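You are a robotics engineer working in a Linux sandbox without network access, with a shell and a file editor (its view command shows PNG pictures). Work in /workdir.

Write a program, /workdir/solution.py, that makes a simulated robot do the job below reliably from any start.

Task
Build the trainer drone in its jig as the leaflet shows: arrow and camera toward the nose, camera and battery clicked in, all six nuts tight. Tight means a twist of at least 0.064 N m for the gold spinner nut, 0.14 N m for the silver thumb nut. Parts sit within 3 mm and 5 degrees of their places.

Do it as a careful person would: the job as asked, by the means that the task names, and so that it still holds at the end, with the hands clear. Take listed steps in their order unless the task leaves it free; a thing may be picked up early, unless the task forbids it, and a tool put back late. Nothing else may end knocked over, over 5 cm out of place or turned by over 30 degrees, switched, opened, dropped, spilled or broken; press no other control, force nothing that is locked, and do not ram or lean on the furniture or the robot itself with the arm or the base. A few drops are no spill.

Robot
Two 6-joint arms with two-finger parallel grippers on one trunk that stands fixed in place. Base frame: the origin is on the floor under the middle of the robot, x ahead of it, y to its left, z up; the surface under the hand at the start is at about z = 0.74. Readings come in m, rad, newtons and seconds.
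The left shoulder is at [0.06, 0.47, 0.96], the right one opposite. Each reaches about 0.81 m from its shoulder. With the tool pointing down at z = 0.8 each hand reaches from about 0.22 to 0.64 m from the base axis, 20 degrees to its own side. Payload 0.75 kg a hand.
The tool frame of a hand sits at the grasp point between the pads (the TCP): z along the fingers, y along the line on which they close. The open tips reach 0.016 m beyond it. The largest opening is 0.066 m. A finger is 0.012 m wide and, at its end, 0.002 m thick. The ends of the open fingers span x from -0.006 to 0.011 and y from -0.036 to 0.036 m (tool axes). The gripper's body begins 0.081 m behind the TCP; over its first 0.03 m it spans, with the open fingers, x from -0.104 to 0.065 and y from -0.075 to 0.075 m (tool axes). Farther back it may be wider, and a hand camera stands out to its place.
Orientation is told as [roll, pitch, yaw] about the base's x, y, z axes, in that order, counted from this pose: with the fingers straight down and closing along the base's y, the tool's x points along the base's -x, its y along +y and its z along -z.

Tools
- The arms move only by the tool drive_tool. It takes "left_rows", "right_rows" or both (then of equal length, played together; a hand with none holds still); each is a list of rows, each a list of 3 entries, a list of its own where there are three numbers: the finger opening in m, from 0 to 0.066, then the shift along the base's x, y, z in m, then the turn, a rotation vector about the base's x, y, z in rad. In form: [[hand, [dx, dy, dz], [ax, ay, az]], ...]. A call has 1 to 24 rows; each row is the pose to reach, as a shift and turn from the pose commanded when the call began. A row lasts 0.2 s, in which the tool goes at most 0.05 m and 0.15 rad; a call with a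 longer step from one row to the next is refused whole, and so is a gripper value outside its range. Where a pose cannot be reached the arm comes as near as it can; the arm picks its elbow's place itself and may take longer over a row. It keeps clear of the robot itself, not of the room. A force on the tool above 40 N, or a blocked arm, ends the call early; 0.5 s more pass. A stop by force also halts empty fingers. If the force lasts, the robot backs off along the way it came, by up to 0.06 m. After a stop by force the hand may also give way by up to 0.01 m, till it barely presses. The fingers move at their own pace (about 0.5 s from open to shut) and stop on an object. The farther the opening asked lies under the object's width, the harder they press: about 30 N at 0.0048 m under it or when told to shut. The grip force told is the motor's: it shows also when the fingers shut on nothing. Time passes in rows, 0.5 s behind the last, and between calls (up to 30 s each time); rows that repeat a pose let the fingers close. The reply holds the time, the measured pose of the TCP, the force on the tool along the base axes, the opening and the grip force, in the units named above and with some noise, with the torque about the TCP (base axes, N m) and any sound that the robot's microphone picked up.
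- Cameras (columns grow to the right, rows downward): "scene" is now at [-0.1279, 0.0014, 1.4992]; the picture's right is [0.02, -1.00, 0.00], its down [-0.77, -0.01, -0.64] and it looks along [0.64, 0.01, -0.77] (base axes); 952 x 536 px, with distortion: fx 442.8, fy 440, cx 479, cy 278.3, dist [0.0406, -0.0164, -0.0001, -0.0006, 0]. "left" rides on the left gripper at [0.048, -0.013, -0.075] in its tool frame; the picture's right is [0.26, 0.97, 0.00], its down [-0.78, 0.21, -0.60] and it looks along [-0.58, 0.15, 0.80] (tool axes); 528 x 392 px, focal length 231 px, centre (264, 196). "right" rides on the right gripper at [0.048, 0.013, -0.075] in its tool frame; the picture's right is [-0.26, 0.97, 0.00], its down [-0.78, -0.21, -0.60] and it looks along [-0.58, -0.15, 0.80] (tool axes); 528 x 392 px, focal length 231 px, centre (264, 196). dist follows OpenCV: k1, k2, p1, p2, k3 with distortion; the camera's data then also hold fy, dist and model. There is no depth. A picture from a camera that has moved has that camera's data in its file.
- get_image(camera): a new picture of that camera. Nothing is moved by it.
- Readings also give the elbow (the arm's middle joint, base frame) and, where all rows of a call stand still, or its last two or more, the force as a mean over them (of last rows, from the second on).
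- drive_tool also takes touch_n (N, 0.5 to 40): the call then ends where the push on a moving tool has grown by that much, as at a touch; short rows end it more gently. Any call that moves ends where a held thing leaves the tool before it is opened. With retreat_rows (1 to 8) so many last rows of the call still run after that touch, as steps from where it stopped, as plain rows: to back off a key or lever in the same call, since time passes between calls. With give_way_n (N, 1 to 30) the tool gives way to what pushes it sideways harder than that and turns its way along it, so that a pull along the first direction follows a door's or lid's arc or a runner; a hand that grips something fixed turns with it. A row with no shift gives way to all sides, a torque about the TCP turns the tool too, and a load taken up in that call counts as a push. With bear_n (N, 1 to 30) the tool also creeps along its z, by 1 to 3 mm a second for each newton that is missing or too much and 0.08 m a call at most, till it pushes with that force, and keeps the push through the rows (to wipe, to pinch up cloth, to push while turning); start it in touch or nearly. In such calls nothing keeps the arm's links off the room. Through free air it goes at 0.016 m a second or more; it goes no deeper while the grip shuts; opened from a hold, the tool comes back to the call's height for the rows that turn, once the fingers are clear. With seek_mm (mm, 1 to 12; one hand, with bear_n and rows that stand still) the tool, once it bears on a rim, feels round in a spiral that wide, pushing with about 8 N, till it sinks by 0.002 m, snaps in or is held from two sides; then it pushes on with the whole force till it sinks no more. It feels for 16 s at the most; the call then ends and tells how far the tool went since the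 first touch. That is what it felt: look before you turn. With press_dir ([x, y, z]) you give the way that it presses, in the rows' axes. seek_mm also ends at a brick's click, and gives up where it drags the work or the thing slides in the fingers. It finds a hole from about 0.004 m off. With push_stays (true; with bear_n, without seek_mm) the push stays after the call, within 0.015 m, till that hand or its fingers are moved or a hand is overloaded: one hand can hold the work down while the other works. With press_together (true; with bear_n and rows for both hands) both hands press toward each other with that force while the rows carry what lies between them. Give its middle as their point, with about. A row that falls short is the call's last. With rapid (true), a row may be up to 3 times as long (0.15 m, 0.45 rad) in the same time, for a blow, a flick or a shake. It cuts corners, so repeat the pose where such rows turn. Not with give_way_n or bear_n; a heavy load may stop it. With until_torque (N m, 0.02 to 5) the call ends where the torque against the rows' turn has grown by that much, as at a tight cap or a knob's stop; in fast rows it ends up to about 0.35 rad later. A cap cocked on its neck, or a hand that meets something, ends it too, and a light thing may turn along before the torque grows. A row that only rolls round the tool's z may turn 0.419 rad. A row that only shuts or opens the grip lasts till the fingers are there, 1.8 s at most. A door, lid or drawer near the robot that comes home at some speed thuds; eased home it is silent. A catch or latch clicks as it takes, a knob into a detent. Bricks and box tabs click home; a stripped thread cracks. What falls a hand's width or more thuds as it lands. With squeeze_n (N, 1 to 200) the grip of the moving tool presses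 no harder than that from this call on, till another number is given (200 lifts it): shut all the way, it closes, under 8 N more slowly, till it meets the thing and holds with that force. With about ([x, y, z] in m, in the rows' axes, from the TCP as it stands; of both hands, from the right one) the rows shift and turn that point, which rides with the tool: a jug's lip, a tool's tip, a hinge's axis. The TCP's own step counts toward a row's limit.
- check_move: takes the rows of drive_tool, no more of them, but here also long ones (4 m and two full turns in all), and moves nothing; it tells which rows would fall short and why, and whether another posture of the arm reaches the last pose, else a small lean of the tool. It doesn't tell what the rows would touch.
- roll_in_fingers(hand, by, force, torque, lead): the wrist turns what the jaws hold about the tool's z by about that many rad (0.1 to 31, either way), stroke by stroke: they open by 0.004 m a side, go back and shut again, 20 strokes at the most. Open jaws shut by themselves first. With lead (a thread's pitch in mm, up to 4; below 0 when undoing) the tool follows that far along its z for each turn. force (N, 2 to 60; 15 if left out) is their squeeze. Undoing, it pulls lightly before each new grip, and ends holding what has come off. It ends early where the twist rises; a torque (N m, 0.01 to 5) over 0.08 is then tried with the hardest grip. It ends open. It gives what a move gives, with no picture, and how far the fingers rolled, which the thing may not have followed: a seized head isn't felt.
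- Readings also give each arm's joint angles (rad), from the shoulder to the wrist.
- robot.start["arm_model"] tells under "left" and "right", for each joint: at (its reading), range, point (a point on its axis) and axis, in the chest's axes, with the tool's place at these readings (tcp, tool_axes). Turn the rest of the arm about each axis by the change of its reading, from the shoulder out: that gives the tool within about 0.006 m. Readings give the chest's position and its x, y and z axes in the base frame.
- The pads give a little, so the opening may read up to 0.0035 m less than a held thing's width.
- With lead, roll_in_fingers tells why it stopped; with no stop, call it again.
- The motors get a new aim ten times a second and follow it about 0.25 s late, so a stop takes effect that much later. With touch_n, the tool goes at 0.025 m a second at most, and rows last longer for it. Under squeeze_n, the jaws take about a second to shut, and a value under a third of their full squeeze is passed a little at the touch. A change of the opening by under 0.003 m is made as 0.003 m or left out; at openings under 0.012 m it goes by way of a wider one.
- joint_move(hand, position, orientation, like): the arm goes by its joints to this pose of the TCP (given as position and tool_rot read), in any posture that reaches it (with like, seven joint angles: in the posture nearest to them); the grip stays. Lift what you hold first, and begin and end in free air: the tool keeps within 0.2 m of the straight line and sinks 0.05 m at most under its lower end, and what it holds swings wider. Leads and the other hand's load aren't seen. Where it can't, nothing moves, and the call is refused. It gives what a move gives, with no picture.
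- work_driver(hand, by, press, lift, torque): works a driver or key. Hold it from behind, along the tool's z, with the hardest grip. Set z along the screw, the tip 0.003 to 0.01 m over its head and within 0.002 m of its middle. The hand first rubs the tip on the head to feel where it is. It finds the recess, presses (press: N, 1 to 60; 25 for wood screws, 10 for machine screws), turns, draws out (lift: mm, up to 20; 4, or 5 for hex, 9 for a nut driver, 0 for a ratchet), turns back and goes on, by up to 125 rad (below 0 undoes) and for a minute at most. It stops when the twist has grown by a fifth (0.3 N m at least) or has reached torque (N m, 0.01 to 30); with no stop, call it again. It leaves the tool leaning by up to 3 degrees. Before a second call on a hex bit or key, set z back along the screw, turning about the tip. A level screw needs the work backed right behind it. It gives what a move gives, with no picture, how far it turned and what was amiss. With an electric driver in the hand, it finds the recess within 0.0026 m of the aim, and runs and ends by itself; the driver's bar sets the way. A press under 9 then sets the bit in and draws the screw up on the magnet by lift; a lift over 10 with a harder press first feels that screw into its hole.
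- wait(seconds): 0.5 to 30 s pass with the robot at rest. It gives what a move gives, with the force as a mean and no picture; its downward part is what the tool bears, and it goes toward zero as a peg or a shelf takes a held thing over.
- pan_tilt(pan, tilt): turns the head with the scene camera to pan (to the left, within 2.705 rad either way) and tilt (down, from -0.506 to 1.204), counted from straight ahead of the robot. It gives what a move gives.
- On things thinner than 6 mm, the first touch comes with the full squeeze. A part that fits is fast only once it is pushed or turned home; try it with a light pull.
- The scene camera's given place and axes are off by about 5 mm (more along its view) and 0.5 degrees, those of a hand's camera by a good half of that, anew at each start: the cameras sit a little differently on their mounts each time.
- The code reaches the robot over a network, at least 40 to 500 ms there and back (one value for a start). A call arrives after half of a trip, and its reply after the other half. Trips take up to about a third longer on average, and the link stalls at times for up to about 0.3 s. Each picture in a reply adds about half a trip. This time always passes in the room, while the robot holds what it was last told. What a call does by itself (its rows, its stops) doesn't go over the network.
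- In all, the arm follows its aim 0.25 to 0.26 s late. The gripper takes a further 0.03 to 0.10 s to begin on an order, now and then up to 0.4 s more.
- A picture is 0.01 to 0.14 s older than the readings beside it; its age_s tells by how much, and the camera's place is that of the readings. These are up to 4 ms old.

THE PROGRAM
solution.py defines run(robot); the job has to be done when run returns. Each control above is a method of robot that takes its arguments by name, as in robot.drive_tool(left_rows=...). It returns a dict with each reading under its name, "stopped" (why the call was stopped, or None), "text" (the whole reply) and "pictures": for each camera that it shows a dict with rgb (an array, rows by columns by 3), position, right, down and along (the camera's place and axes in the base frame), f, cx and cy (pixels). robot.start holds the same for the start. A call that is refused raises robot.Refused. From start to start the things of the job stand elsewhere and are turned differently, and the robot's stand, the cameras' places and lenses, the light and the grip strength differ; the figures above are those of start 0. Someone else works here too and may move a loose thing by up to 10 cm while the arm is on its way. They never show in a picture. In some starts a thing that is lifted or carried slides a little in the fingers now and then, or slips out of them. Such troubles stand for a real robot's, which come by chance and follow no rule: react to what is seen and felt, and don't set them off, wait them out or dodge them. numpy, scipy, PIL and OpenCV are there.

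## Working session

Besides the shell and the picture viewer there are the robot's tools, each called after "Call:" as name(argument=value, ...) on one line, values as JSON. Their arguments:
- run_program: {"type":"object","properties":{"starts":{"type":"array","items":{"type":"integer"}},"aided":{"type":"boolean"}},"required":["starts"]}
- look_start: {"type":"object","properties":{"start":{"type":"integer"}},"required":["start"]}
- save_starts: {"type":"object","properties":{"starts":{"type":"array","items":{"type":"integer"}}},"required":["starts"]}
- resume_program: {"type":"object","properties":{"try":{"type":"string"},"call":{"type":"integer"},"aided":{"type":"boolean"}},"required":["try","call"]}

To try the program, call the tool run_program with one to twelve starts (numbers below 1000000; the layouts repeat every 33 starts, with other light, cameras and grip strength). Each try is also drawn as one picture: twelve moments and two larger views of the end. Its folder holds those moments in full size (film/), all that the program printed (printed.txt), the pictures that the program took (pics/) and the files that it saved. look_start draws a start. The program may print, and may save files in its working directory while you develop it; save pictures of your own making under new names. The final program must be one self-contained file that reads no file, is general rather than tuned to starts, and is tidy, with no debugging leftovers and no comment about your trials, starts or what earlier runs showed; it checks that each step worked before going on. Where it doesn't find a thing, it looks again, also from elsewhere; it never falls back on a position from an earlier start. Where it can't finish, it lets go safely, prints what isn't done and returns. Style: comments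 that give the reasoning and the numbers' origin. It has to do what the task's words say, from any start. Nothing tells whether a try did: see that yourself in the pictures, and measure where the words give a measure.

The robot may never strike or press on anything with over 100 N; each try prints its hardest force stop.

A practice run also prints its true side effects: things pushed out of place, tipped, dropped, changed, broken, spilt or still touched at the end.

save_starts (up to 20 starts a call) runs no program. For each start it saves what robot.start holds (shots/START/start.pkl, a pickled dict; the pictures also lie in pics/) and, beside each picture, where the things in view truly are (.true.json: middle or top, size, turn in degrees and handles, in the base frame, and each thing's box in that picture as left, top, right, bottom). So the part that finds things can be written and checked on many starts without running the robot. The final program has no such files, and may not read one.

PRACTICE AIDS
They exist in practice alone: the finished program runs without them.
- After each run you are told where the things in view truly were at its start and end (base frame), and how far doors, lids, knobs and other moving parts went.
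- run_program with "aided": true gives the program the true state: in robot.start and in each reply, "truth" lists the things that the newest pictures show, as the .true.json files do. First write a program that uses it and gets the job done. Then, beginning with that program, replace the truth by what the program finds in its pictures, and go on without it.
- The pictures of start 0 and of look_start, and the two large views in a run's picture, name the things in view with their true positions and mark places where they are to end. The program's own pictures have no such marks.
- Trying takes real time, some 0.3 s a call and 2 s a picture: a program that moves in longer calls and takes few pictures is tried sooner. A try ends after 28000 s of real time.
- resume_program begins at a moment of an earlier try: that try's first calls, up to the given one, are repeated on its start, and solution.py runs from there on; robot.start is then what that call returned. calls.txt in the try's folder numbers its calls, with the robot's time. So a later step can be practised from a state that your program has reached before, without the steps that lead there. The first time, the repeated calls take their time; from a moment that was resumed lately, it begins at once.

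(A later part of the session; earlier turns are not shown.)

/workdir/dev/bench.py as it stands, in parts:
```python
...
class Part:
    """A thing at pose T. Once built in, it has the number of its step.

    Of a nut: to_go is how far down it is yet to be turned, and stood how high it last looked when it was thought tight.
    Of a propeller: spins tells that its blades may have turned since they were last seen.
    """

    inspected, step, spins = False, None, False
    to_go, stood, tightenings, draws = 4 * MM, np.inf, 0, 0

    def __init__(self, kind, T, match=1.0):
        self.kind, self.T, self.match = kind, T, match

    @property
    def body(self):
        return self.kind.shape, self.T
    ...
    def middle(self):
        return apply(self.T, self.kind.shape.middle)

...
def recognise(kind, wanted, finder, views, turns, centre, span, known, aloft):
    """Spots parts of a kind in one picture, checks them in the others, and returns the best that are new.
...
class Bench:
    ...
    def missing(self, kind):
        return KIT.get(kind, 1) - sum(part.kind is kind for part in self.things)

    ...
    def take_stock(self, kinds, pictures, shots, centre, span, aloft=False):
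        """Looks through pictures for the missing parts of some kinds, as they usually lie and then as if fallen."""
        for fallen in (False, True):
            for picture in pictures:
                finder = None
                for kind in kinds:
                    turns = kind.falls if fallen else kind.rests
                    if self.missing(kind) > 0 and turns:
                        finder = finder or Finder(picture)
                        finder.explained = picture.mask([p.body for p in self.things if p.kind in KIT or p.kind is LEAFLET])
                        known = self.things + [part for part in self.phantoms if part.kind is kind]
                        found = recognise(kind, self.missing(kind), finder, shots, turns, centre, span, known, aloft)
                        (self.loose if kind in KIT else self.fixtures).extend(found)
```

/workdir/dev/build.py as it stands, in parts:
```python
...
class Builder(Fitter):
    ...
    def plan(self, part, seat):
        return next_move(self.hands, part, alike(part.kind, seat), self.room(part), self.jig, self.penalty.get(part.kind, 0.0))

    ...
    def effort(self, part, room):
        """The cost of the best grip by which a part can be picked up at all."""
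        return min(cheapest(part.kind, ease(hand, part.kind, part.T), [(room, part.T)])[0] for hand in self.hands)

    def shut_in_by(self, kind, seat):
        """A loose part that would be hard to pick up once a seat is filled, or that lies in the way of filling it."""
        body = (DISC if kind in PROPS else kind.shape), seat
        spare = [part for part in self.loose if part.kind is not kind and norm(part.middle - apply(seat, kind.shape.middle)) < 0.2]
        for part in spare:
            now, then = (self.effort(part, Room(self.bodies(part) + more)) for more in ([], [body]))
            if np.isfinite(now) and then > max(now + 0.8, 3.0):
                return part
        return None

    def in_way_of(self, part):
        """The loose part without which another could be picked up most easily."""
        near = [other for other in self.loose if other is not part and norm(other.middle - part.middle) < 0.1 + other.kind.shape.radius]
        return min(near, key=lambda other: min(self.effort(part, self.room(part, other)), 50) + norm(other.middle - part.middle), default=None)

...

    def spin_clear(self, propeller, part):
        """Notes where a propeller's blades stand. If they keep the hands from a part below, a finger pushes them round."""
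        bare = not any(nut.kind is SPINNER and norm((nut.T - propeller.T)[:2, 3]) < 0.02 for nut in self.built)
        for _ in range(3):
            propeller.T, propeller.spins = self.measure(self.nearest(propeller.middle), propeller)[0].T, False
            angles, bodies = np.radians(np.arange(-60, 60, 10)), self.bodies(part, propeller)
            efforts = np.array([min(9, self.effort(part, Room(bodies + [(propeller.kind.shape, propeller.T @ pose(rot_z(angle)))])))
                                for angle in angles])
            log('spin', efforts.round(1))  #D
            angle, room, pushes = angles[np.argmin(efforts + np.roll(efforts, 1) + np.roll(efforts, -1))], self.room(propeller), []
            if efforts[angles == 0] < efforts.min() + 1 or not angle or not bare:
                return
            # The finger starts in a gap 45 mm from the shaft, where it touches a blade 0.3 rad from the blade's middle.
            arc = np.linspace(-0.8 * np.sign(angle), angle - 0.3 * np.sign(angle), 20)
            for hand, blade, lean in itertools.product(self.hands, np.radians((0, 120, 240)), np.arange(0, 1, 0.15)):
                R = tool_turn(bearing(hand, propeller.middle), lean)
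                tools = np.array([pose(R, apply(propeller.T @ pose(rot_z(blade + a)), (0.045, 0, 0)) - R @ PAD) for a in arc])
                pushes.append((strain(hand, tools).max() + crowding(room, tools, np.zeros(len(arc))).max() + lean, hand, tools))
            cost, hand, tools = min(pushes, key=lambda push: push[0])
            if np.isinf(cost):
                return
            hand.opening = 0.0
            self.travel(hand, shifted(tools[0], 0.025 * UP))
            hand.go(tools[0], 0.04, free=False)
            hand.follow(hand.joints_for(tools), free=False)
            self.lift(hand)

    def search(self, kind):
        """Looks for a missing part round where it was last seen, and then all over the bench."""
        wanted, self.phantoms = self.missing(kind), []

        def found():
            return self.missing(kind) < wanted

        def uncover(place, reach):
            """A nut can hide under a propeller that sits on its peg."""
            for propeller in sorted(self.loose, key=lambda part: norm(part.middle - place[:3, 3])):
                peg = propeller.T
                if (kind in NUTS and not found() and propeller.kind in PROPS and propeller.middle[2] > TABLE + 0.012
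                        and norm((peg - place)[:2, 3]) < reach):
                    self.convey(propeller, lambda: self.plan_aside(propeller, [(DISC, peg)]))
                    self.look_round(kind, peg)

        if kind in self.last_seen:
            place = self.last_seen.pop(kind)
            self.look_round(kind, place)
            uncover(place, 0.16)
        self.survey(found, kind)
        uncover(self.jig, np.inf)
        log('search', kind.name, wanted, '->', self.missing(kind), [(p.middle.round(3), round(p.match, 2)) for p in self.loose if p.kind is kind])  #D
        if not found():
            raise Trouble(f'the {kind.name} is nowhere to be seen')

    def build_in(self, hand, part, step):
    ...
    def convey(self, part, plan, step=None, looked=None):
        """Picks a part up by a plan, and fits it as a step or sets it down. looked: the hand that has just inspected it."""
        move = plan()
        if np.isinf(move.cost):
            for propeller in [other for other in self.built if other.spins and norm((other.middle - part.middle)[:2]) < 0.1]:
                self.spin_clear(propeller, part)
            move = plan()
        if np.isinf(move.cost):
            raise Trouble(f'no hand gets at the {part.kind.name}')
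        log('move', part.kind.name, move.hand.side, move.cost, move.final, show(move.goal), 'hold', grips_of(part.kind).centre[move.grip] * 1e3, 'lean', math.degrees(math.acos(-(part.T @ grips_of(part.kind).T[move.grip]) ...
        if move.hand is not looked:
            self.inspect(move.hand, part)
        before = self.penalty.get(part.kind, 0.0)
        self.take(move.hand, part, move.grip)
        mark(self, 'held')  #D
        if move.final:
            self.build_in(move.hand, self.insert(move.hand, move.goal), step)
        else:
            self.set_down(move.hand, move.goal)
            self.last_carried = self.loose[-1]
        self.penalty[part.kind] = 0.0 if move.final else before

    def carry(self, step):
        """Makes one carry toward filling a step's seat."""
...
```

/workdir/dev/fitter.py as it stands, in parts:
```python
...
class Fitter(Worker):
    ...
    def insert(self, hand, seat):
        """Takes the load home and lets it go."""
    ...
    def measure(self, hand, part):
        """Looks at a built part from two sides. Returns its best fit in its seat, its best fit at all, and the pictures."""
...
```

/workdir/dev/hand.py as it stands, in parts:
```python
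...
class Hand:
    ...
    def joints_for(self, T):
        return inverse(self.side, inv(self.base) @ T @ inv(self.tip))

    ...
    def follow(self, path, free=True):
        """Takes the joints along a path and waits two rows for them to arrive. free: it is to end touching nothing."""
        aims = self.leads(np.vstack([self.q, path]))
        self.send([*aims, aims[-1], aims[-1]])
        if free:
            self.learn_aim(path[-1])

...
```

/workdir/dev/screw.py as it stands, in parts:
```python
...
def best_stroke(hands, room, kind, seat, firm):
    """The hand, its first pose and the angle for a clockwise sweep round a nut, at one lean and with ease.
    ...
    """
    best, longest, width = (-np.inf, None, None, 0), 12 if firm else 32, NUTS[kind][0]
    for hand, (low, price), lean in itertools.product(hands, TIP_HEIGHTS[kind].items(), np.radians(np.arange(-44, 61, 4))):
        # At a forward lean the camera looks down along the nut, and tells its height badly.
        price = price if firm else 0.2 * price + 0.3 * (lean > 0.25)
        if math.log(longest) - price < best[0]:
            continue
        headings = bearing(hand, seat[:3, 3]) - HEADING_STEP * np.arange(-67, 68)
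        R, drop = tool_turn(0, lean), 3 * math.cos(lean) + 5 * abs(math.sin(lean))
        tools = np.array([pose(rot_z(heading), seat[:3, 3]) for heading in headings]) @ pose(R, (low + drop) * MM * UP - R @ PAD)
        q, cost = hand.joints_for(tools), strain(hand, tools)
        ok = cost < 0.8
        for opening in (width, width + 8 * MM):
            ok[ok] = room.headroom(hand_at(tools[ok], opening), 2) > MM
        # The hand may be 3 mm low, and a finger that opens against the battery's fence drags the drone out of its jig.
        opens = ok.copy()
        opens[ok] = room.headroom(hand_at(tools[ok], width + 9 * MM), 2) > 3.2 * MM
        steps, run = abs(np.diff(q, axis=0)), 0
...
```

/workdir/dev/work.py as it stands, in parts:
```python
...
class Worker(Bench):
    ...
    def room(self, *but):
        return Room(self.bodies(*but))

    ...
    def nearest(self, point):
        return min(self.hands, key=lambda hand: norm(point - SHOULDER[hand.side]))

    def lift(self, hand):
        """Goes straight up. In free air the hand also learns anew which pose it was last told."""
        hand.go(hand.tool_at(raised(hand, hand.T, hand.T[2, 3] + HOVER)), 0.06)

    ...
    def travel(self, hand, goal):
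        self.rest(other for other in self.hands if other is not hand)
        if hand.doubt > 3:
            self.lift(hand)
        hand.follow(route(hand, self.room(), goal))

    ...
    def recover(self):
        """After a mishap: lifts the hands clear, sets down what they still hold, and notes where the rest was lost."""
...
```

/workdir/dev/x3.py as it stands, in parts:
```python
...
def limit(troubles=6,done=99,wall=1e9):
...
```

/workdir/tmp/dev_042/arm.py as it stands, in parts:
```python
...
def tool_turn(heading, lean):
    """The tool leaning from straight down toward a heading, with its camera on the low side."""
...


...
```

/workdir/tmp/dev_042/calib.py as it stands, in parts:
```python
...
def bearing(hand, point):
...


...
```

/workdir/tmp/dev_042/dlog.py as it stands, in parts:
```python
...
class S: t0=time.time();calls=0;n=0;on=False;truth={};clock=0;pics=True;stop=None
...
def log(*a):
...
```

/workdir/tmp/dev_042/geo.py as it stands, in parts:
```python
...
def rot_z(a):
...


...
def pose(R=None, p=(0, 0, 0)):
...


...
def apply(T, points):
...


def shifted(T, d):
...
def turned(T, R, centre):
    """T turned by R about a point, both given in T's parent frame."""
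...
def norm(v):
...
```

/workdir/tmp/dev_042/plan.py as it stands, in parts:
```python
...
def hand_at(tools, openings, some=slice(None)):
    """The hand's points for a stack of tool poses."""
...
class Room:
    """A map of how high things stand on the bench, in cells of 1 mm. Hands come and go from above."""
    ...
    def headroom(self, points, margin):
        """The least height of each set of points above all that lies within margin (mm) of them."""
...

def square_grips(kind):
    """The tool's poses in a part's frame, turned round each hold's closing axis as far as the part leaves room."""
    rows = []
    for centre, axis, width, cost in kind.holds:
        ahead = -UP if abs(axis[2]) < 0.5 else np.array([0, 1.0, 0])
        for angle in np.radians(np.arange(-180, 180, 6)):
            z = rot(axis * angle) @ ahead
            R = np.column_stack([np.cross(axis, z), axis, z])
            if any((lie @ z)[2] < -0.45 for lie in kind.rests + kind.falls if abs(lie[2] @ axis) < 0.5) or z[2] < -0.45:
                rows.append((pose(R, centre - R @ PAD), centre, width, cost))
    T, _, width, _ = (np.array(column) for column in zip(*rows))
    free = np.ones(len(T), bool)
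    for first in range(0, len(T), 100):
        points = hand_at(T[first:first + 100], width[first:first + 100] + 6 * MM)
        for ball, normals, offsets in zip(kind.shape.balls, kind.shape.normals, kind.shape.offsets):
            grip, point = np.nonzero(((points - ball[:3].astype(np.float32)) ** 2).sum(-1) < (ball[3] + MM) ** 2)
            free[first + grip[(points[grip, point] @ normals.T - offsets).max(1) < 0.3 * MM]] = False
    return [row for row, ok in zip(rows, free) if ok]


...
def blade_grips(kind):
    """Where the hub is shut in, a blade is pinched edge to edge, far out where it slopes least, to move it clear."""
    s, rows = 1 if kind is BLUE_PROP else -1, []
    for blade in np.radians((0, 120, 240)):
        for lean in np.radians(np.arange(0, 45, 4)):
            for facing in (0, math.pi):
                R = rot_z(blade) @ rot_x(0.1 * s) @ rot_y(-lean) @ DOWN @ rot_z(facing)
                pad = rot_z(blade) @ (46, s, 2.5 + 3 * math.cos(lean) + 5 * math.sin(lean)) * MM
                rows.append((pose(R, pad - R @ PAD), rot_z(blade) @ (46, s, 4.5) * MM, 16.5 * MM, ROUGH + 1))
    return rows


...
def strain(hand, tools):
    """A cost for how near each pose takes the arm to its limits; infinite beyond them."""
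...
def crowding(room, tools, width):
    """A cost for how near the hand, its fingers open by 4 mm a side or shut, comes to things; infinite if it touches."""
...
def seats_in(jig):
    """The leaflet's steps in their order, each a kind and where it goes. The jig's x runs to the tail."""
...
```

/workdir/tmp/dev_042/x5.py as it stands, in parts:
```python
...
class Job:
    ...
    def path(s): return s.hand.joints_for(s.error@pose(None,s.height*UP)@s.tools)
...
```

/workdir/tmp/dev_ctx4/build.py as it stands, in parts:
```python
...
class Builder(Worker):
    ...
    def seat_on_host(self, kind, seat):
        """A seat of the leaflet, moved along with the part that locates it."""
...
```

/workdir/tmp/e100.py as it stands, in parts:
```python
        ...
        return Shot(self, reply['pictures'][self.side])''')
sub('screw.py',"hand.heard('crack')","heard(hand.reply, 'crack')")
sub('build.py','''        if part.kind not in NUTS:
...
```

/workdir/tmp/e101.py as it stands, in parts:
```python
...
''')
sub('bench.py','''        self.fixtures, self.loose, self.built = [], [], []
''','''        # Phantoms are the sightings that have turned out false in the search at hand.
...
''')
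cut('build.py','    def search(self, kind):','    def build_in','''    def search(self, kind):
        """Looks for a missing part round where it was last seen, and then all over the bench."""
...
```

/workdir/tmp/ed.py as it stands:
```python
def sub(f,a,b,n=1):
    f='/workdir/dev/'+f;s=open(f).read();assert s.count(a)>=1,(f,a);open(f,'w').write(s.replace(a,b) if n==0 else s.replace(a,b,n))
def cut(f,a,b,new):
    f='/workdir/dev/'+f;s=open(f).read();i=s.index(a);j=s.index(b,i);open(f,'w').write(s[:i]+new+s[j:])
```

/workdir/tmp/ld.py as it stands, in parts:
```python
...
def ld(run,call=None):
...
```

View /workdir/tmp/m.png

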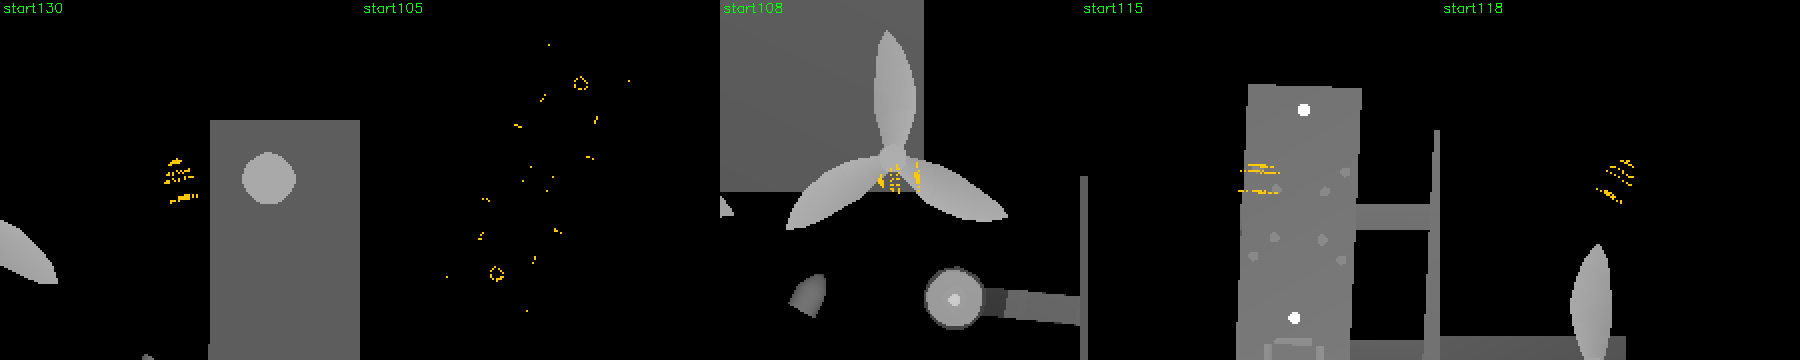

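```bash
cd /workdir; for r in 040_start105 040_start108 041_start115 041_start118; do echo == $r; grep -E "inspect (battery plate|spinner|thumb)|no hand|FINISHED|END|missing" runs/$r/out.txt | sed 's/\[[^]]*|[^]]*\]//' | cut -c1-130 | head -14; done; ls shots | tr '\n' ' '; ls runs/040_start105
```

```text
== 040_start105
  79 missing []
 501 inspect battery plate  0.67 foot -0.49 tilt 1.10 at [ 0.747 -0.268  0.745]
 522 inspect battery plate  0.68 foot -1.02 tilt 0.34 at [ 0.481 -0.223  0.744]
 557 inspect thumb nut  0.71 foot -0.11 tilt 0.61 at [0.454 0.119 0.746]
 681 inspect thumb nut  0.78 foot 0.49 tilt 0.03 at [0.43  0.463 0.747]
 824 END rss 358 cpu 143.60 clock 2204.80 wall 1276.32
== 040_start108
  79 missing []
 498 inspect battery plate  0.67 foot 10.37 tilt 0.07 at [ 0.527 -0.379  0.755]
 532 inspect thumb nut  0.78 foot 0.40 tilt 1.56 at [ 0.431 -0.164  0.747]
 636 inspect thumb nut  0.78 foot 1.12 tilt 0.53 at [0.419 0.5   0.748]
 767 inspect thumb nut  0.58 foot 3.92 tilt 7.24 at [0.576 0.333 0.754]
 767 TROUBLE no hand gets at the thumb nut 
 773 inspect thumb nut  0.58 foot -0.05 tilt 6.11 at [0.576 0.335 0.75 ]
 773 TROUBLE no hand gets at the thumb nut 
 779 inspect thumb nut  0.57 foot 1.60 tilt 15.59 at [0.574 0.339 0.753]
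 779 TROUBLE no hand gets at the thumb nut 
 785 inspect thumb nut  0.56 foot 5.24 tilt 5.44 at [0.563 0.336 0.755]
 785 TROUBLE no hand gets at the thumb nut 
 791 inspect thumb nut  0.56 foot 4.14 tilt 6.27 at [0.576 0.326 0.754]
 791 TROUBLE no hand gets at the thumb nut 
== 041_start115
  79 missing ['white propeller']
 437 inspect battery plate  0.69 foot 1.30 tilt 5.38 at [ 0.601 -0.466  0.753]
 466 inspect thumb nut  0.28 foot -0.76 tilt 0.04 at [ 0.562 -0.238  0.749]
 482 inspect thumb nut  0.60 foot 8.03 tilt 5.05 at [ 0.553 -0.136  0.755]
 482 TROUBLE no hand gets at the thumb nut 
 493 inspect thumb nut  0.67 foot 18.37 tilt 1.22 at [ 0.552 -0.135  0.765]
 599 inspect thumb nut  0.76 foot -0.40 tilt 2.75 at [0.565 0.292 0.746]
1050 inspect thumb nut  0.35 foot 0.58 tilt 0.00 at [0.573 0.024 0.75 ]
1336 inspect thumb nut  0.73 foot 0.02 tilt 0.00 at [0.558 0.027 0.747]
1336 TROUBLE no hand gets at the thumb nut 
1372 inspect thumb nut  0.42 foot -0.08 tilt 0.00 at [0.562 0.028 0.75 ]
1523 inspect thumb nut  0.28 foot -0.49 tilt 0.00 at [ 0.563 -0.146  0.749]
1523 END rss 321 cpu 536.08 clock 3415.30 wall 2159.09
== 041_start118
  81 missing ['autopilot board']
 516 inspect battery plate  0.59 foot -1.29 tilt 6.38 at [ 0.492 -0.465  0.751]
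 548 inspect thumb nut  0.77 foot -0.21 tilt 12.84 at [0.327 0.263 0.747]
 569 inspect thumb nut  0.61 foot -0.31 tilt 0.02 at [0.43  0.04  0.746]
 656 inspect thumb nut  0.74 foot 0.82 tilt 1.04 at [0.465 0.37  0.747]
1120 inspect spinner nut  0.73 foot -1.18 tilt 0.00 at [ 0.351 -0.005  0.746]
1236 inspect spinner nut  0.66 foot 0.65 tilt 1.25 at [0.672 0.126 0.748]
1253 inspect spinner nut  0.68 foot -0.44 tilt 2.08 at [0.388 0.134 0.747]
1517 inspect spinner nut  0.70 foot -1.17 tilt 1.29 at [0.444 0.078 0.746]
1537 inspect spinner nut  0.68 foot -0.88 tilt 5.65 at [0.391 0.128 0.747]
1638 inspect spinner nut  0.63 foot -0.63 tilt 2.76 at [ 0.47  -0.264  0.746]
1658 inspect spinner nut  0.67 foot -0.23 tilt 0.01 at [ 0.317 -0.061  0.747]
1702 inspect spinner nut  0.68 foot -3.50 tilt 9.79 at [ 0.576 -0.256  0.745]
1702 TROUBLE no hand gets at the spinner nut 
0 1 10 11 12 13 14 15 16 17 18 19 2 20 21 22 23 24 25 26 27 28 29 3 30 31 32 4 5 6 7 8 9 calls.txt
film
film.png
marks
notes
out.txt
pics
printed.txt
replies.txt
solution.py
truth.txt
```

```bash
cd /workdir/tmp; python - <<'E'
from ed import *
sub('bench.py','''                        found = recognise(kind, self.missing(kind), finder, shots, turns, centre, span, known, aloft)
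                        (self.loose if kind in KIT else self.fixtures).extend(found)''','''                        for part in recognise(kind, self.missing(kind), finder, shots, turns, centre, span, known, aloft):
                            part.T = shifted(part.T, max(0, -part.foot) * UP)
                            (self.loose if kind in KIT else self.fixtures).append(part)''')
E
cat > t87.py <<'E'
from ld import *
from t86 import draw
for call in (None,1071):
    b=ld('042_start130',call);p=min(b.loose,key=lambda p:norm(p.middle[:2]-(0.591,-0.021)))
    p.T=shifted(p.T,max(0,-p.foot)*UP)
    print(p.middle,p.T[:3,2],'effort',b.effort(p,b.room(p)),'jig only',b.effort(p,Room([b.fixtures[0].body])),'free',b.effort(p,Room([])))
    for dy in (-2,0,2,4):
      for dx in (-3,3):
        T=p.T;p.T=shifted(T,(dx*MM,dy*MM,0));print(dx,dy,round(b.effort(p,b.room(p)),2),end=' | ');p.T=T
    print()
E
python t87.py
```

```text
[ 0.591 -0.021  0.747] [ 0.972  0.221 -0.075] effort inf jig only inf free 0.8540165146618602
-3 -2 inf | 3 -2 inf | -3 0 inf | 3 0 inf | -3 2 inf | 3 2 inf | -3 4 2.45 | 3 4 2.78 | 
[ 0.59  -0.022  0.747] [ 0.986  0.164 -0.   ] effort inf jig only inf free 0.7917498930534612
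-3 -2 inf | 3 -2 inf | -3 0 inf | 3 0 inf | -3 2 4.72 | 3 2 inf | -3 4 2.97 | 3 4 3.68 | 
```

```bash
cd /workdir/tmp; grep -n "def tool_turn" -A6 ../dev/*.py | head -12; grep -n "def bearing" -A4 ../dev/*.py; cat > e102.py <<'E'
from ed import *
cut('build.py','    def spin_clear(self','    def search(self','''    def poke(self, paths, room):
        """Takes the shut fingertips along the easiest of some paths, each a cost and points. Returns whether one was free."""
        options = [(np.inf, None, None)]
        for (cost, points), hand, lean, turn in itertools.product(paths, self.hands, np.arange(0, 1, 0.15), (0, 0.5, -0.5)):
            R = tool_turn(bearing(hand, points[0]) + turn, lean)
            tools = np.array([pose(R, point + tip_drop(lean) * UP - R @ PAD) for point in points])
            cost += strain(hand, tools).max() + lean + abs(turn)
            if cost < options[-1][0]:
                options.append(min(options[-1], (cost + crowding(room, tools, np.full(len(tools), -6 * MM)).max(), hand, tools),
                                   key=lambda option: option[0]))
        cost, hand, tools = options[-1]
        if hand:
            log('poke', hand.side, cost, apply(tools[0], PAD), apply(tools[-1], PAD))  #D
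            hand.opening = 0.0
            self.travel(hand, shifted(tools[0], 0.025 * UP))
            hand.go(tools[0], 0.04, free=False)
            hand.follow(hand.joints_for(tools), free=False)
            self.lift(hand)
        return bool(hand)

    def spin_clear(self, propeller, part):
        """Notes where a propeller's blades stand. If they keep the hands from a part below, a finger pushes them round."""
        bare = not any(nut.kind is SPINNER and norm((nut.T - propeller.T)[:2, 3]) < 0.02 for nut in self.built)
        for _ in range(3):
            propeller.T, propeller.spins = self.measure(self.nearest(propeller.middle), propeller)[0].T, False
            angles, bodies = np.radians(np.arange(-60, 60, 10)), self.bodies(part, propeller)
            efforts = np.array([min(9, self.effort(part, Room(bodies + [(propeller.kind.shape, propeller.T @ pose(rot_z(angle)))])))
                                for angle in angles])
            log('spin', efforts.round(1))  #D
            angle = angles[np.argmin(efforts + np.roll(efforts, 1) + np.roll(efforts, -1))]
            if efforts[angles == 0] < efforts.min() + 1 or not angle or not bare:
                return
            # The finger starts in a gap 45 mm from the shaft, where it touches a blade 0.3 rad from the blade's middle.
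            arc = np.linspace(-0.8 * np.sign(angle), angle - 0.3 * np.sign(angle), 20)
            paths = [(0, [apply(propeller.T @ pose(rot_z(blade + a)), (0.045, 0, -0.004)) for a in arc]) for blade in np.radians((0, 120, 240))]
            if not self.poke(paths, self.room(propeller)):
                return

    def nudge(self, part):
        """A finger pushes a part that no grip gets at by 3 cm, to where one does. Returns whether it could."""
        room, corners, part.nudged = self.room(part), apply(part.T, part.kind.shape.a), True
        ways = [rot_z(heading)[:, 0] for heading in np.radians(np.arange(0, 360, 15))]
        ways = [way for way in ways if room.headroom(corners + np.multiply.outer((0.01, 0.02, 0.03), way)[:, None], 1).min() > -MM]
        efforts = [self.effort(Part(part.kind, shifted(part.T, 0.03 * way)), room) for way in ways]
        foot = part.middle * (1, 1, 0) + (TABLE + part.foot + MM) * UP
        for effort, way in sorted(zip(efforts, ways), key=lambda pair: pair[0]):
            # The fingertips' middle is up to 6 mm from their edge, and starts 3 mm farther back.
            back = ((part.middle - corners) @ way).max() + 9 * MM
            if np.isfinite(effort) and self.poke([(0, foot + np.outer(np.linspace(0, 0.035, 12) - back, way))], room):
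                part.T = shifted(part.T, 0.03 * way)
                return True
        return False

''')
sub('build.py','''            move = plan()
        if np.isinf(move.cost):
            raise''','''            move = plan()
        if np.isinf(move.cost):
            if self.nudge(part):
                return
            raise''')
sub('build.py','''            if np.isfinite(now) and then > max(now + 0.8, 3.0):
                return part
''','''            if then > max(now + 0.8, 3.0) or np.isinf(now) and not part.nudged and np.isinf(self.effort(part, self.room(*self.loose))):
                return part
''')
sub('build.py','''"""A loose part that would be hard to pick up once a seat is filled, or that lies in the way of filling it."""''','''"""A loose part that would be hard to pick up once a seat is filled, or that lies too close to the jig for any grip."""''')
sub('build.py','''        return min(near, key=lambda other: min(self.effort(part, self.room(part, other)), 50) + norm(other.middle - part.middle), default=None)''',
'''        near = [other for other in near if np.isfinite(self.effort(part, self.room(*self.loose)) + self.effort(other, self.room(other)))]
        return min(near, key=lambda other: min(self.effort(part, self.room(part, other)), 50) + norm(other.middle - part.middle), default=None)''')
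sub('bench.py','inspected, step, spins = False, None, False','inspected, nudged, step, spins = False, False, None, False')
sub('plan.py','''def square_grips(kind):''','''def tip_drop(lean):
    """How far the fingertips' lowest corners lie under the pads' point when the tool leans."""
    return (3 * math.cos(lean) + 5 * abs(math.sin(lean))) * MM


def square_grips(kind):''')
sub('plan.py',"pad = rot_z(blade) @ (46, s, 2.5 + 3 * math.cos(lean) + 5 * math.sin(lean)) * MM","pad = rot_z(blade) @ (46, s, 2.5) * MM + tip_drop(lean) * UP")
sub('screw.py',"        R, drop = tool_turn(0, lean), 3 * math.cos(lean) + 5 * abs(math.sin(lean))\n","        R = tool_turn(0, lean)\n")
sub('screw.py',"pose(R, (low + drop) * MM * UP - R @ PAD)","pose(R, (low * MM + tip_drop(lean)) * UP - R @ PAD)")
E
python e102.py
cat > t88.py <<'E'
from ld import *
import time
dlog.S.on=True;dlog.S.pics=False
for call in (None,1071):
    b=ld('042_start130',call);p=min(b.loose,key=lambda p:norm(p.middle[:2]-(0.591,-0.021)))
    p.T=shifted(p.T,max(0,-p.foot)*UP)
    b.travel=b.lift=lambda *a:None
    for h in b.hands: h.go=h.follow=lambda *a,**k:None
    t=time.time();k,seat=seats_in(b.jig)[0];s=b.shut_in_by(k,seat);print('shut in',s and s.middle,time.time()-t)
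    print(b.nudge(p),p.middle,b.effort(p,b.room(p)),time.time()-t)
E
python t88.py
```

```text
../dev/arm.py:41:def tool_turn(heading, lean):
../dev/arm.py-42-    """The tool leaning from straight down toward a heading, with its camera on the low side."""
../dev/arm.py-43-    return rot_z(heading) @ rot_y(-lean) @ DOWN
../dev/arm.py-44-
../dev/arm.py-45-
../dev/arm.py-46-# A finger in sections along the tool's z: z, then its x and its y (from the inner face of the tip), in mm.
../dev/arm.py-47-FINGER_SECTIONS = np.array([(16, -1.75, 8.19, 0, 1.17), (-28, -18.1, 16.8, 4.53, 20.6), (-42, -23.3, 19.8, 6.0, 25.5),
../dev/calib.py:70:def bearing(hand, point):
../dev/calib.py-71-    return math.atan2(*(point[:2] - SHOULDER[hand.side][:2])[::-1])
../dev/calib.py-72-
../dev/calib.py-73-
../dev/calib.py-74-def outlook(hand, target, distance, R, uv, lowest):
shut in [ 0.591 -0.021  0.747] 3.021355390548706
False [ 0.591 -0.021  0.747] inf 3.2918200492858887
shut in [ 0.59  -0.022  0.747] 0.5394725799560547
False [ 0.59  -0.022  0.747] inf 0.7857341766357422
```

```bash
cd /workdir/tmp; cat > t89.py <<'E'
from ld import *
for call in (None,1071):
    b=ld('042_start130',call);part=min(b.loose,key=lambda p:norm(p.middle[:2]-(0.591,-0.021)))
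    part.T=shifted(part.T,max(0,-part.foot)*UP);room=b.room(part);corners=apply(part.T,part.kind.shape.a)
    for h in range(0,360,15):
        way=rot_z(math.radians(h))[:,0]
        hr=room.headroom(corners + np.multiply.outer((0.01, 0.02, 0.03), way)[:, None], 1).min()
        if hr<-MM: continue
        foot = part.middle * (1, 1, 0) + (TABLE + part.foot + MM) * UP;back = ((part.middle - corners) @ way).max() + 9 * MM
        pts=foot + np.outer(np.linspace(0, 0.035, 12) - back, way);o=[]
        for hand, lean, turn in itertools.product(b.hands, np.arange(0, 1, 0.15), (0, 0.5, -0.5)):
            R = tool_turn(bearing(hand, pts[0]) + turn, lean)
            tools = np.array([pose(R, point + tip_drop(lean) * UP - R @ PAD) for point in pts])
            o.append((strain(hand,tools).max(),crowding(room,tools,np.full(12,-6*MM)).max()))
        o=np.array(o);print(h,round(b.effort(Part(part.kind,shifted(part.T,.03*way)),room),2),np.isfinite(o).sum(0),np.isfinite(o).all(1).sum(),end=' | ')
    print()
E
python t89.py
```

```text
0 3.86 [ 1 32] 0 | 15 inf [ 1 28] 0 | 30 4.21 [1 0] 0 | 45 4.25 [3 0] 0 | 60 3.05 [1 0] 0 | 75 2.3 [1 0] 0 | 90 1.94 [2 0] 0 | 105 1.99 [5 0] 0 | 120 1.44 [5 0] 0 | 135 0.96 [6 0] 0 | 150 0.51 [5 9] 0 | 165 0.77 [ 3 29] 0 | 180 3.01 [ 2 32] 0 | 
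0 inf [ 1 14] 0 | 15 inf [ 1 19] 0 | 30 inf [1 0] 0 | 45 inf [3 0] 0 | 60 3.42 [2 0] 0 | 75 2.33 [1 0] 0 | 90 2.08 [3 0] 0 | 105 1.89 [5 0] 0 | 120 1.75 [5 0] 0 | 135 1.1 [6 0] 0 | 150 0.81 [6 1] 0 | 165 1.26 [ 3 12] 0 | 180 3.23 [ 2 14] 0 | 
```

```bash
cd /workdir/tmp; python - <<'E'
from ed import *
sub('build.py',"np.arange(0, 1, 0.15), (0, 0.5, -0.5)):\n            R = tool_turn(bearing(hand, points[0])","np.arange(0, 1.2, 0.08), (0, 0.3, -0.3)):\n            R = tool_turn(bearing(hand, points[0])")
cut('build.py',"        foot = part.middle * (1, 1, 0)","                part.T = shifted(part.T, 0.03 * way)",'''        for effort, way in sorted(zip(efforts, ways), key=lambda pair: pair[0]):
            # The fingertips' middle is up to 6 mm from their edge, and starts 3 mm farther back.
            line = part.middle * (1, 1, 0) + np.outer(np.linspace(0, 0.035, 12) - ((part.middle - corners) @ way).max() - 9 * MM, way)
            paths = [(2 * share, line + (corners[:, 2].min() + share * np.ptp(corners[:, 2])) * UP) for share in (0.1, 0.4, 0.65)]
            if np.isfinite(effort) and self.poke(paths, room):
''')
E
python t88.py
```

```text
shut in [ 0.591 -0.021  0.747] 2.6157279014587402
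 235 poke right 2.98 [ 0.606 -0.03   0.755] [ 0.575 -0.012  0.755]
True [ 0.565 -0.006  0.747] 0.5121539312972506 2.8287127017974854
shut in [ 0.59  -0.022  0.747] 0.5045044422149658
1071 poke left 5.04 [ 0.585 -0.04   0.755] [ 0.594 -0.007  0.755]
True [0.598 0.007 0.747] 2.325612236066012 1.2068564891815186
```

```bash
cd /workdir/tmp; cat > t90.py <<'E'
from ld import *
import time
def state(run,upto):
    b=ld(run);b.loose=[];b.built=[]
    for step,(k,seat) in enumerate(seats_in(b.jig)[:upto]):
        p=Part(k,seat);p.step=step;p.spins=k in PROPS;b.built.append(p)
    return b
for run in sorted(glob.glob('/workdir/runs/'+sys.argv[1]+'*')):
    run=run.split('/')[-1];txt=f'{int(run[-3:])%33:2d} '
    for step in (9,10):
        b=state(run,11);nut=b.built[step]
        for firm in (False,True):
            h,first,sw=best_stroke(b.hands,b.room(nut),nut.kind,nut.T,firm)
            if h is None: txt+=' NONE';continue
            lean=math.acos(-first[2,2])*np.sign(first[2,0]);low=apply(first,PAD)[2]-nut.T[2,3]-tip_drop(lean)
            tools=np.array([turned(first,rot_z(-a),nut.T[:3,3]) for a in np.linspace(0,sw,9)])
            end=b.room(nut).headroom(hand_at(tools[-1:],.0286),2)[0]
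            txt+=f' | {h.side[0]} {math.degrees(sw):3.0f} L{math.degrees(lean):3.0f} t{low*1e3:.1f} s{strain(h,tools).max():.1f} e{end*1e3:.0f}'
    print(txt,flush=True)
E
(python t90.py 042 > o1.txt &  python t90.py 041 > o2.txt; wait); cat o1.txt o2.txt
```

```text
22  | l  52 L 40 t9.3 s0.5 e4 | l  32 L-40 t6.5 s0.3 e4 | l 128 L  0 t9.3 s0.1 e6 | l  48 L-52 t3.5 s0.0 e3
23  | l  40 L 16 t5.0 s0.0 e4 | l  40 L 16 t5.0 s0.0 e4 | l 128 L  0 t9.3 s0.0 e6 | l  48 L-16 t6.5 s0.0 e6
24  | r  84 L-40 t9.3 s0.5 e9 | r  32 L 40 t6.5 s0.1 e5 | r 128 L-32 t9.3 s0.0 e9 | r  48 L-36 t5.0 s0.1 e3
25  | r  80 L-44 t9.3 s0.4 e9 | r  24 L-44 t6.5 s0.1 e4 | r 128 L-32 t9.3 s0.1 e9 | r  48 L-36 t5.0 s0.1 e5
26  | r 112 L-40 t9.3 s0.4 e7 | r  36 L-40 t6.5 s0.1 e4 | r 128 L-12 t9.3 s0.0 e9 | r  48 L-36 t5.0 s0.0 e3
27  | r 128 L-36 t9.3 s0.2 e4 | r  40 L-28 t6.5 s0.0 e5 | r 128 L  0 t9.3 s0.0 e6 | r  48 L-16 t6.5 s0.0 e6
28  | r  56 L-48 t9.3 s0.4 e6 | r  20 L-44 t6.5 s0.4 e4 | r 120 L-40 t9.3 s0.5 e9 | r  44 L-36 t6.5 s0.1 e6
29  | r 112 L-40 t9.3 s0.4 e4 | r  36 L 36 t6.5 s0.0 e4 | r 128 L -8 t9.3 s0.0 e7 | r  48 L-20 t6.5 s0.0 e6
30  | l  48 L 40 t9.3 s0.4 e4 | l  32 L-44 t6.5 s0.3 e4 | l 128 L  0 t9.3 s0.2 e6 | l  48 L-36 t5.0 s0.0 e3
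31  | r 128 L-28 t9.3 s0.0 e5 | r  36 L-16 t5.0 s0.0 e5 | r 128 L  0 t9.3 s0.0 e6 | r  48 L-16 t6.5 s0.0 e6
32  | r 128 L-36 t9.3 s0.2 e4 | r  40 L 32 t6.5 s0.1 e4 | r 128 L  0 t9.3 s0.0 e6 | r  48 L-16 t6.5 s0.0 e6
 0  | r 112 L-36 t9.3 s0.4 e7 | r  44 L 36 t6.5 s0.1 e4 | r 128 L -4 t9.3 s0.0 e7 | r  48 L-16 t6.5 s0.0 e6
10  | r  88 L-44 t9.3 s0.5 e9 | r  36 L 44 t6.5 s0.5 e5 | r 128 L-32 t9.3 s0.1 e9 | r  48 L-36 t5.0 s0.1 e5
11  | r  84 L-44 t9.3 s0.7 e9 | r  36 L-44 t6.5 s0.3 e6 | r 128 L-32 t9.3 s0.0 e7 | r  48 L-32 t5.0 s0.0 e5
12  | r 128 L-36 t9.3 s0.2 e4 | r  40 L-32 t6.5 s0.0 e5 | r 128 L  0 t9.3 s0.0 e6 | r  44 L 24 t5.0 s0.0 e5
13  | r 104 L-36 t9.3 s0.5 e7 | r  40 L 36 t6.5 s0.1 e4 | r 128 L -8 t9.3 s0.0 e7 | r  48 L-32 t5.0 s0.1 e5
14  | r  80 L-44 t9.3 s0.6 e9 | r  32 L-44 t6.5 s0.3 e6 | r 128 L-32 t9.3 s0.1 e7 | r  48 L-32 t5.0 s0.0 e5
15  | l  48 L 40 t9.3 s0.4 e4 | l  32 L-44 t6.5 s0.3 e4 | l 128 L -4 t9.3 s0.3 e6 | l  48 L-36 t5.0 s0.0 e3
16  | r 128 L-32 t9.3 s0.2 e5 | r  40 L 28 t6.5 s0.0 e5 | r 128 L  0 t9.3 s0.0 e6 | r  48 L-20 t6.5 s0.0 e6
17  | l  52 L 40 t9.3 s0.5 e4 | l  36 L-44 t6.5 s0.4 e4 | l 128 L  0 t9.3 s0.1 e6 | l  48 L-52 t3.5 s0.0 e3
18  | r  56 L-48 t9.3 s0.4 e4 | l  28 L-40 t6.5 s0.3 e4 | l 128 L  0 t9.3 s0.2 e6 | l  48 L-36 t5.0 s0.0 e3
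19  | r 128 L-32 t9.3 s0.2 e5 | r  44 L-28 t6.5 s0.0 e5 | r 128 L  0 t9.3 s0.0 e6 | r  48 L-16 t6.5 s0.0 e6
20  | r 128 L-36 t9.3 s0.3 e4 | r  40 L-32 t6.5 s0.0 e5 | r 128 L  0 t9.3 s0.0 e6 | r  48 L-16 t6.5 s0.0 e6
21  | r 104 L-40 t9.3 s0.4 e7 | r  40 L 40 t6.5 s0.3 e3 | r 128 L-12 t9.3 s0.1 e9 | r  48 L-36 t5.0 s0.0 e3
```

```bash
cd /workdir; cat > solution.py <<'E'
import sys;sys.path.insert(0,'/workdir/dev')
import x3
def run(robot): x3.run(robot,stop=x3.limit(22,99,85))
E
python -m pyflakes dev/build.py dev/fitter.py dev/work.py 2>/dev/null | grep -v "may be undefined\|import \*" | head; python -c "
import sys;sys.path.insert(0,'dev');import x3"; sed -n 1,60p tmp/mock.py | head -70
```

```text
"""kinematic mock: perfect arms, pictures rendered from a belief; only for exercising code paths"""
from ld import *
import hand as H,os,time
class Mock:
    Refused=RuntimeError
    def __init__(s,b,hidden=()):
        s.b=b;s.hidden=list(hidden);b.robot=s;s.n=0
        for h in b.hands: h.robot=s;h.best_match=0.;h.lag=lambda q,way:np.zeros(6);h.aim=h.reading.copy()
        s.P={h.side:h.reading.copy() for h in b.hands};s.W={h.side:h.width for h in b.hands};s.grip=None
        b.last_seen={};b.penalty={}
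        for p in b.built: p.spins=p.kind in PROPS
    def reply(s):
        r=dict(stopped=None,text='')
        for k,T in s.P.items():
            r[k+'_position']=T[:3,3];r[k+'_tool_rot']=Rotation.from_matrix(T[:3,:3]@DOWN).as_euler('xyz');r[k+'_width']=s.W[k];r[k+'_wrist_force']=np.zeros(3);r[k+'_ft_torque']=np.zeros(3);r[k+'_grip_force']=0
        return r
    def drive_tool(s,**k):
        dlog.S.calls+=1
        for side in s.P:
            if side+'_rows' in k:
                o,d,a=k[side+'_rows'][-1];T=s.P[side];s.P[side]=pose(rot(a)@T[:3,:3],T[:3,3]+d);s.W[side]=o if o>0 else s.shut
        return s.reply()
    shut=.0138;scene=pic('041_start111',10)[1]
    def get_image(s,camera):
        dlog.S.calls+=1
        bodies=[p.body for p in s.b.things]+s.hidden
        if camera=='scene': d=dict(s.scene);T=s.b.scene_error@camera_pose(d);d.pop('dist');size=(536,952)
        else:
            h=next(h for h in s.b.hands if h.side==camera);R=s.P[camera]@h.told_mount;T=h.T@h.mount;size=(392,528)
            d=dict(f=231.,cx=264.,cy=196.,right=R[:3,0],down=R[:3,1],along=R[:3,2],position=R[:3,3])
            bodies+=[(Shape(finger_solids(h.width)),h.T)]+([(h.load.kind.shape,h.T@h.load.T)] if h.load else [])
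        d['rgb']=np.zeros(size+(3,),np.uint8);v=View(d,1,T);uv=np.stack(np.meshgrid(np.arange(size[1]),np.arange(size[0])),-1).reshape(-1,2)
        far,body,solid,paint=v.cast(bodies,uv);c=PAINTS[paint,:3]*np.where(body<0,1,1-.12*(solid%3))[:,None]
        w=150. if camera=='scene' or h.white is None else h.white
        d['rgb']=cv2.GaussianBlur(np.clip(c.reshape(size+(3,))*w,0,255).astype(np.uint8),(0,0),.6);return dict(pictures={camera:d})
dlog.S.on=True;dlog.S.pics=False;dlog.mark=lambda *a:None
import build,fitter,work
build.mark=fitter.mark=lambda *a:None
```

```bash
cd /workdir; grep -h MARK runs/042_start123/out.txt | awk '$1>=329 && $1<=500' | cut -c1-60; echo; grep -h MARK runs/042_start130/out.txt | awk '$1<240 || $1>780' | head -8| cut -c1-60; cat > dev/x11.py <<'E'
from build import *
import x3
def held(b):
    hand=next(h for h in b.hands if h.load);kind,seat=seats_in(b.jig)[b.done];seat=shifted(b.seat_on_host(kind,seat),THREAD.get(kind,0)*UP)
    b.build_in(hand,b.insert(hand,seat),b.done)
    log('DONE')
def run(robot,table):
    t=robot.start['clock']
    for key,then in table:
        r,c=key.split(':')
        for l in open(f'/workdir/runs/{r}/out.txt'):
            if l.split()[:2]==[c,'MARK'] and abs(float(l.split('clock')[1].split()[0])-t)<1.2:
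                return x3.run(robot,f'{r}/marks/{c}.pkl',then=then,stop=x3.limit(5,99,20))
    print('no mark',t)
E
cat > solution.py <<'E'
import sys;sys.path.insert(0,'/workdir/dev')
import x11
from build import *
def srch(b):
    b.recover();b.search(THUMB_NUT)
def first(b):
    b.carry(0);b.carry(0)
def run(robot): x11.run(robot,[('042_start123:364',x11.held),('042_start130:894',srch),('042_start130:235',first)])
E
```

```text
 329 MARK step clock 663 cpu 62 wall 453 step 6
 345 MARK held clock 695 cpu 66 wall 471 step 6
 364 MARK held clock 739 cpu 68 wall 490 step 6
 422 MARK trouble clock 841 cpu 69 wall 533 step 6
 445 MARK held clock 894 cpu 72 wall 554 step 6
 477 MARK engaged clock 954 cpu 72 wall 581 step 6
 488 MARK step clock 982 cpu 73 wall 592 step 7

 235 MARK step clock 497 cpu 136 wall 592 step 0
 787 MARK trouble clock 1741 cpu 194 wall 1029 step 9
 795 MARK trouble clock 1762 cpu 195 wall 1034 step 9
 822 MARK held clock 1828 cpu 200 wall 1056 step 9
 833 MARK engaged clock 1849 cpu 200 wall 1066 step 9
 885 MARK step clock 2097 cpu 202 wall 1214 step 10
 894 MARK trouble clock 2120 cpu 204 wall 1221 step 10
 906 MARK trouble clock 2149 cpu 207 wall 1230 step 10
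```

Call:
resume_program(try="042_start123", call=364, aided=true)

```text
start 123: the program ran to its end; ended at 793 s after 16 calls; force stops 2, the hardest at 40 N; side effects: tq camera is still touched; picture: runs/046_start123/film.png
truly, at the start (base frame, m): bottom plate middle [0.484, -0.291, 0.774], turned 107.0 degrees; red motor arm middle [0.383, -0.2, 0.76], turned -2.0 degrees; red motor arm middle [0.328, -0.415, 0.76], turned 157.0 degrees; grey motor arm middle [0.51, -0.497, 0.76], turned -176.0 degrees; grey motor arm middle [0.316, -0.098, 0.76], turned 78.0 degrees; clamp plate middle [0.649, -0.024, 0.76], turned 15.0 degrees; autopilot board middle [0.298, 0.176, 0.748], turned 136.0 degrees; battery plate middle [0.558, -0.38, 0.755], turned -91.0 degrees; white propeller middle [0.444, 0.364, 0.75], turned -5.0 degrees; blue propeller middle [0.586, 0.379, 0.764], turned 0.0 degrees; white propeller middle [0.468, 0.24, 0.75], turned -3.0 degrees; blue propeller middle [0.586, 0.243, 0.764], turned 0.0 degrees; yellow camera middle [0.363, 0.093, 0.751], turned -63.0 degrees; silver thumb nut middle [0.592, 0.128, 0.746], turned 54.0 degrees; silver thumb nut middle [0.309, 0.315, 0.746], turned 28.0 degrees; trainer battery middle [0.319, 0.016, 0.756], turned -82.0 degrees
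truly, at the end (base frame, m): bottom plate middle [0.494, 0.001, 0.791], turned -90.0 degrees; red motor arm middle [0.453, 0.053, 0.787], turned 135.0 degrees; red motor arm middle [0.452, -0.052, 0.787], turned -135.0 degrees; grey motor arm middle [0.558, -0.053, 0.787], turned -45.0 degrees; grey motor arm middle [0.558, 0.054, 0.787], turned 46.0 degrees; clamp plate middle [0.505, 0.001, 0.787], turned -90.0 degrees; autopilot board middle [0.298, 0.176, 0.748], turned 136.0 degrees; battery plate middle [0.558, -0.38, 0.755], turned -91.0 degrees; white propeller middle [0.444, 0.364, 0.75], turned -5.0 degrees; blue propeller middle [0.586, 0.379, 0.764], turned 0.0 degrees; white propeller middle [0.468, 0.24, 0.75], turned -3.0 degrees; blue propeller middle [0.586, 0.243, 0.764], turned 0.0 degrees; yellow camera middle [0.426, 0.0, 0.781], turned -88.0 degrees; silver thumb nut middle [0.592, 0.128, 0.746], turned 54.0 degrees; silver thumb nut middle [0.309, 0.315, 0.746], turned 28.0 degrees; trainer battery middle [0.319, 0.016, 0.756], turned -82.0 degrees
```

Call:
resume_program(try="042_start130", call=235, aided=true)

```text
start 130: the program ran to its end; ended at 622 s after 49 calls; force stops 0; side effects: none; picture: runs/047_start130/film.png
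truly, at the start (base frame, m): bottom plate middle [0.623, -0.377, 0.774], turned -35.0 degrees; red motor arm middle [0.473, -0.284, 0.76], turned -4.0 degrees; red motor arm middle [0.409, -0.355, 0.76], turned 14.0 degrees; grey motor arm middle [0.347, -0.456, 0.76], turned -4.0 degrees; grey motor arm middle [0.376, -0.528, 0.76], turned 2.0 degrees; clamp plate middle [0.399, -0.653, 0.755], turned 86.0 degrees; autopilot board middle [0.354, -0.096, 0.748], turned -104.0 degrees; battery plate middle [0.557, -0.563, 0.755], turned -87.0 degrees; white propeller middle [0.454, 0.227, 0.764], turned 0.0 degrees; blue propeller middle [0.586, 0.229, 0.764], turned 0.0 degrees; white propeller middle [0.454, 0.091, 0.764], turned 0.0 degrees; blue propeller middle [0.586, 0.093, 0.764], turned 0.0 degrees; yellow camera middle [0.431, -0.01, 0.751], turned -116.0 degrees; silver thumb nut middle [0.299, 0.019, 0.746], turned 94.0 degrees; trainer battery middle [0.35, -0.265, 0.756], turned -63.0 degrees; gold spinner nut middle [0.378, -0.002, 0.747], turned 7.0 degrees
truly, at the end (base frame, m): bottom plate middle [0.493, -0.15, 0.791], turned -90.0 degrees; red motor arm middle [0.473, -0.284, 0.76], turned -4.0 degrees; red motor arm middle [0.409, -0.355, 0.76], turned 14.0 degrees; grey motor arm middle [0.347, -0.456, 0.76], turned -4.0 degrees; grey motor arm middle [0.376, -0.528, 0.76], turned 2.0 degrees; clamp plate middle [0.399, -0.653, 0.755], turned 86.0 degrees; autopilot board middle [0.354, -0.096, 0.748], turned -104.0 degrees; battery plate middle [0.557, -0.563, 0.755], turned -87.0 degrees; white propeller middle [0.454, 0.227, 0.764], turned 0.0 degrees; blue propeller middle [0.586, 0.229, 0.764], turned 0.0 degrees; white propeller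 middle [0.454, 0.091, 0.764], turned 0.0 degrees; blue propeller middle [0.586, 0.093, 0.764], turned 0.0 degrees; yellow camera middle [0.431, -0.01, 0.751], turned -116.0 degrees; silver thumb nut middle [0.299, 0.019, 0.746], turned 94.0 degrees; silver thumb nut middle [0.603, 0.099, 0.746], turned -103.0 degrees; trainer battery middle [0.35, -0.265, 0.756], turned -63.0 degrees
```

Call:
resume_program(try="042_start130", call=894, aided=true)

```text
start 130: the program ran to its end; ended at 2129 s after 0 calls; force stops 1, the hardest at 40 N; side effects: none; picture: runs/048_start130/film.png
truly, at the start (base frame, m): bottom plate middle [0.623, -0.377, 0.774], turned -35.0 degrees; red motor arm middle [0.473, -0.284, 0.76], turned -4.0 degrees; red motor arm middle [0.409, -0.355, 0.76], turned 14.0 degrees; grey motor arm middle [0.347, -0.456, 0.76], turned -4.0 degrees; grey motor arm middle [0.376, -0.528, 0.76], turned 2.0 degrees; clamp plate middle [0.399, -0.653, 0.755], turned 86.0 degrees; autopilot board middle [0.354, -0.096, 0.748], turned -104.0 degrees; battery plate middle [0.557, -0.563, 0.755], turned -87.0 degrees; white propeller middle [0.454, 0.227, 0.764], turned 0.0 degrees; blue propeller middle [0.586, 0.229, 0.764], turned 0.0 degrees; white propeller middle [0.454, 0.091, 0.764], turned 0.0 degrees; blue propeller middle [0.586, 0.093, 0.764], turned 0.0 degrees; yellow camera middle [0.431, -0.01, 0.751], turned -116.0 degrees; silver thumb nut middle [0.299, 0.019, 0.746], turned 94.0 degrees; trainer battery middle [0.35, -0.265, 0.756], turned -63.0 degrees; gold spinner nut middle [0.378, -0.002, 0.747], turned 7.0 degrees
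truly, at the end (base frame, m): bottom plate middle [0.493, -0.149, 0.791], turned -90.0 degrees; red motor arm middle [0.449, -0.308, 0.76], turned -6.0 degrees; red motor arm middle [0.473, -0.243, 0.775], turned -118.0 degrees; grey motor arm middle [0.56, -0.089, 0.787], turned 38.0 degrees; grey motor arm middle [0.546, -0.241, 0.773], turned -59.0 degrees; clamp plate middle [0.505, -0.149, 0.787], turned 90.0 degrees; autopilot board middle [0.505, -0.149, 0.783], turned -90.0 degrees; battery plate middle [0.492, -0.086, 0.77], turned 76.0 degrees; white propeller middle [0.454, 0.227, 0.764], turned 0.0 degrees; blue propeller middle [0.586, 0.229, 0.764], turned 0.0 degrees; white propeller middle [0.454, 0.091, 0.764], turned 0.0 degrees; blue propeller middle [0.586, 0.093, 0.764], turned 0.0 degrees; yellow camera middle [0.426, -0.149, 0.782], turned -92.0 degrees; silver thumb nut middle [0.299, 0.019, 0.746], turned 94.0 degrees; trainer battery middle [0.35, -0.265, 0.756], turned -63.0 degrees; gold spinner nut middle [0.376, -0.005, 0.747], turned -149.0 degrees
no mark 2128.5
```

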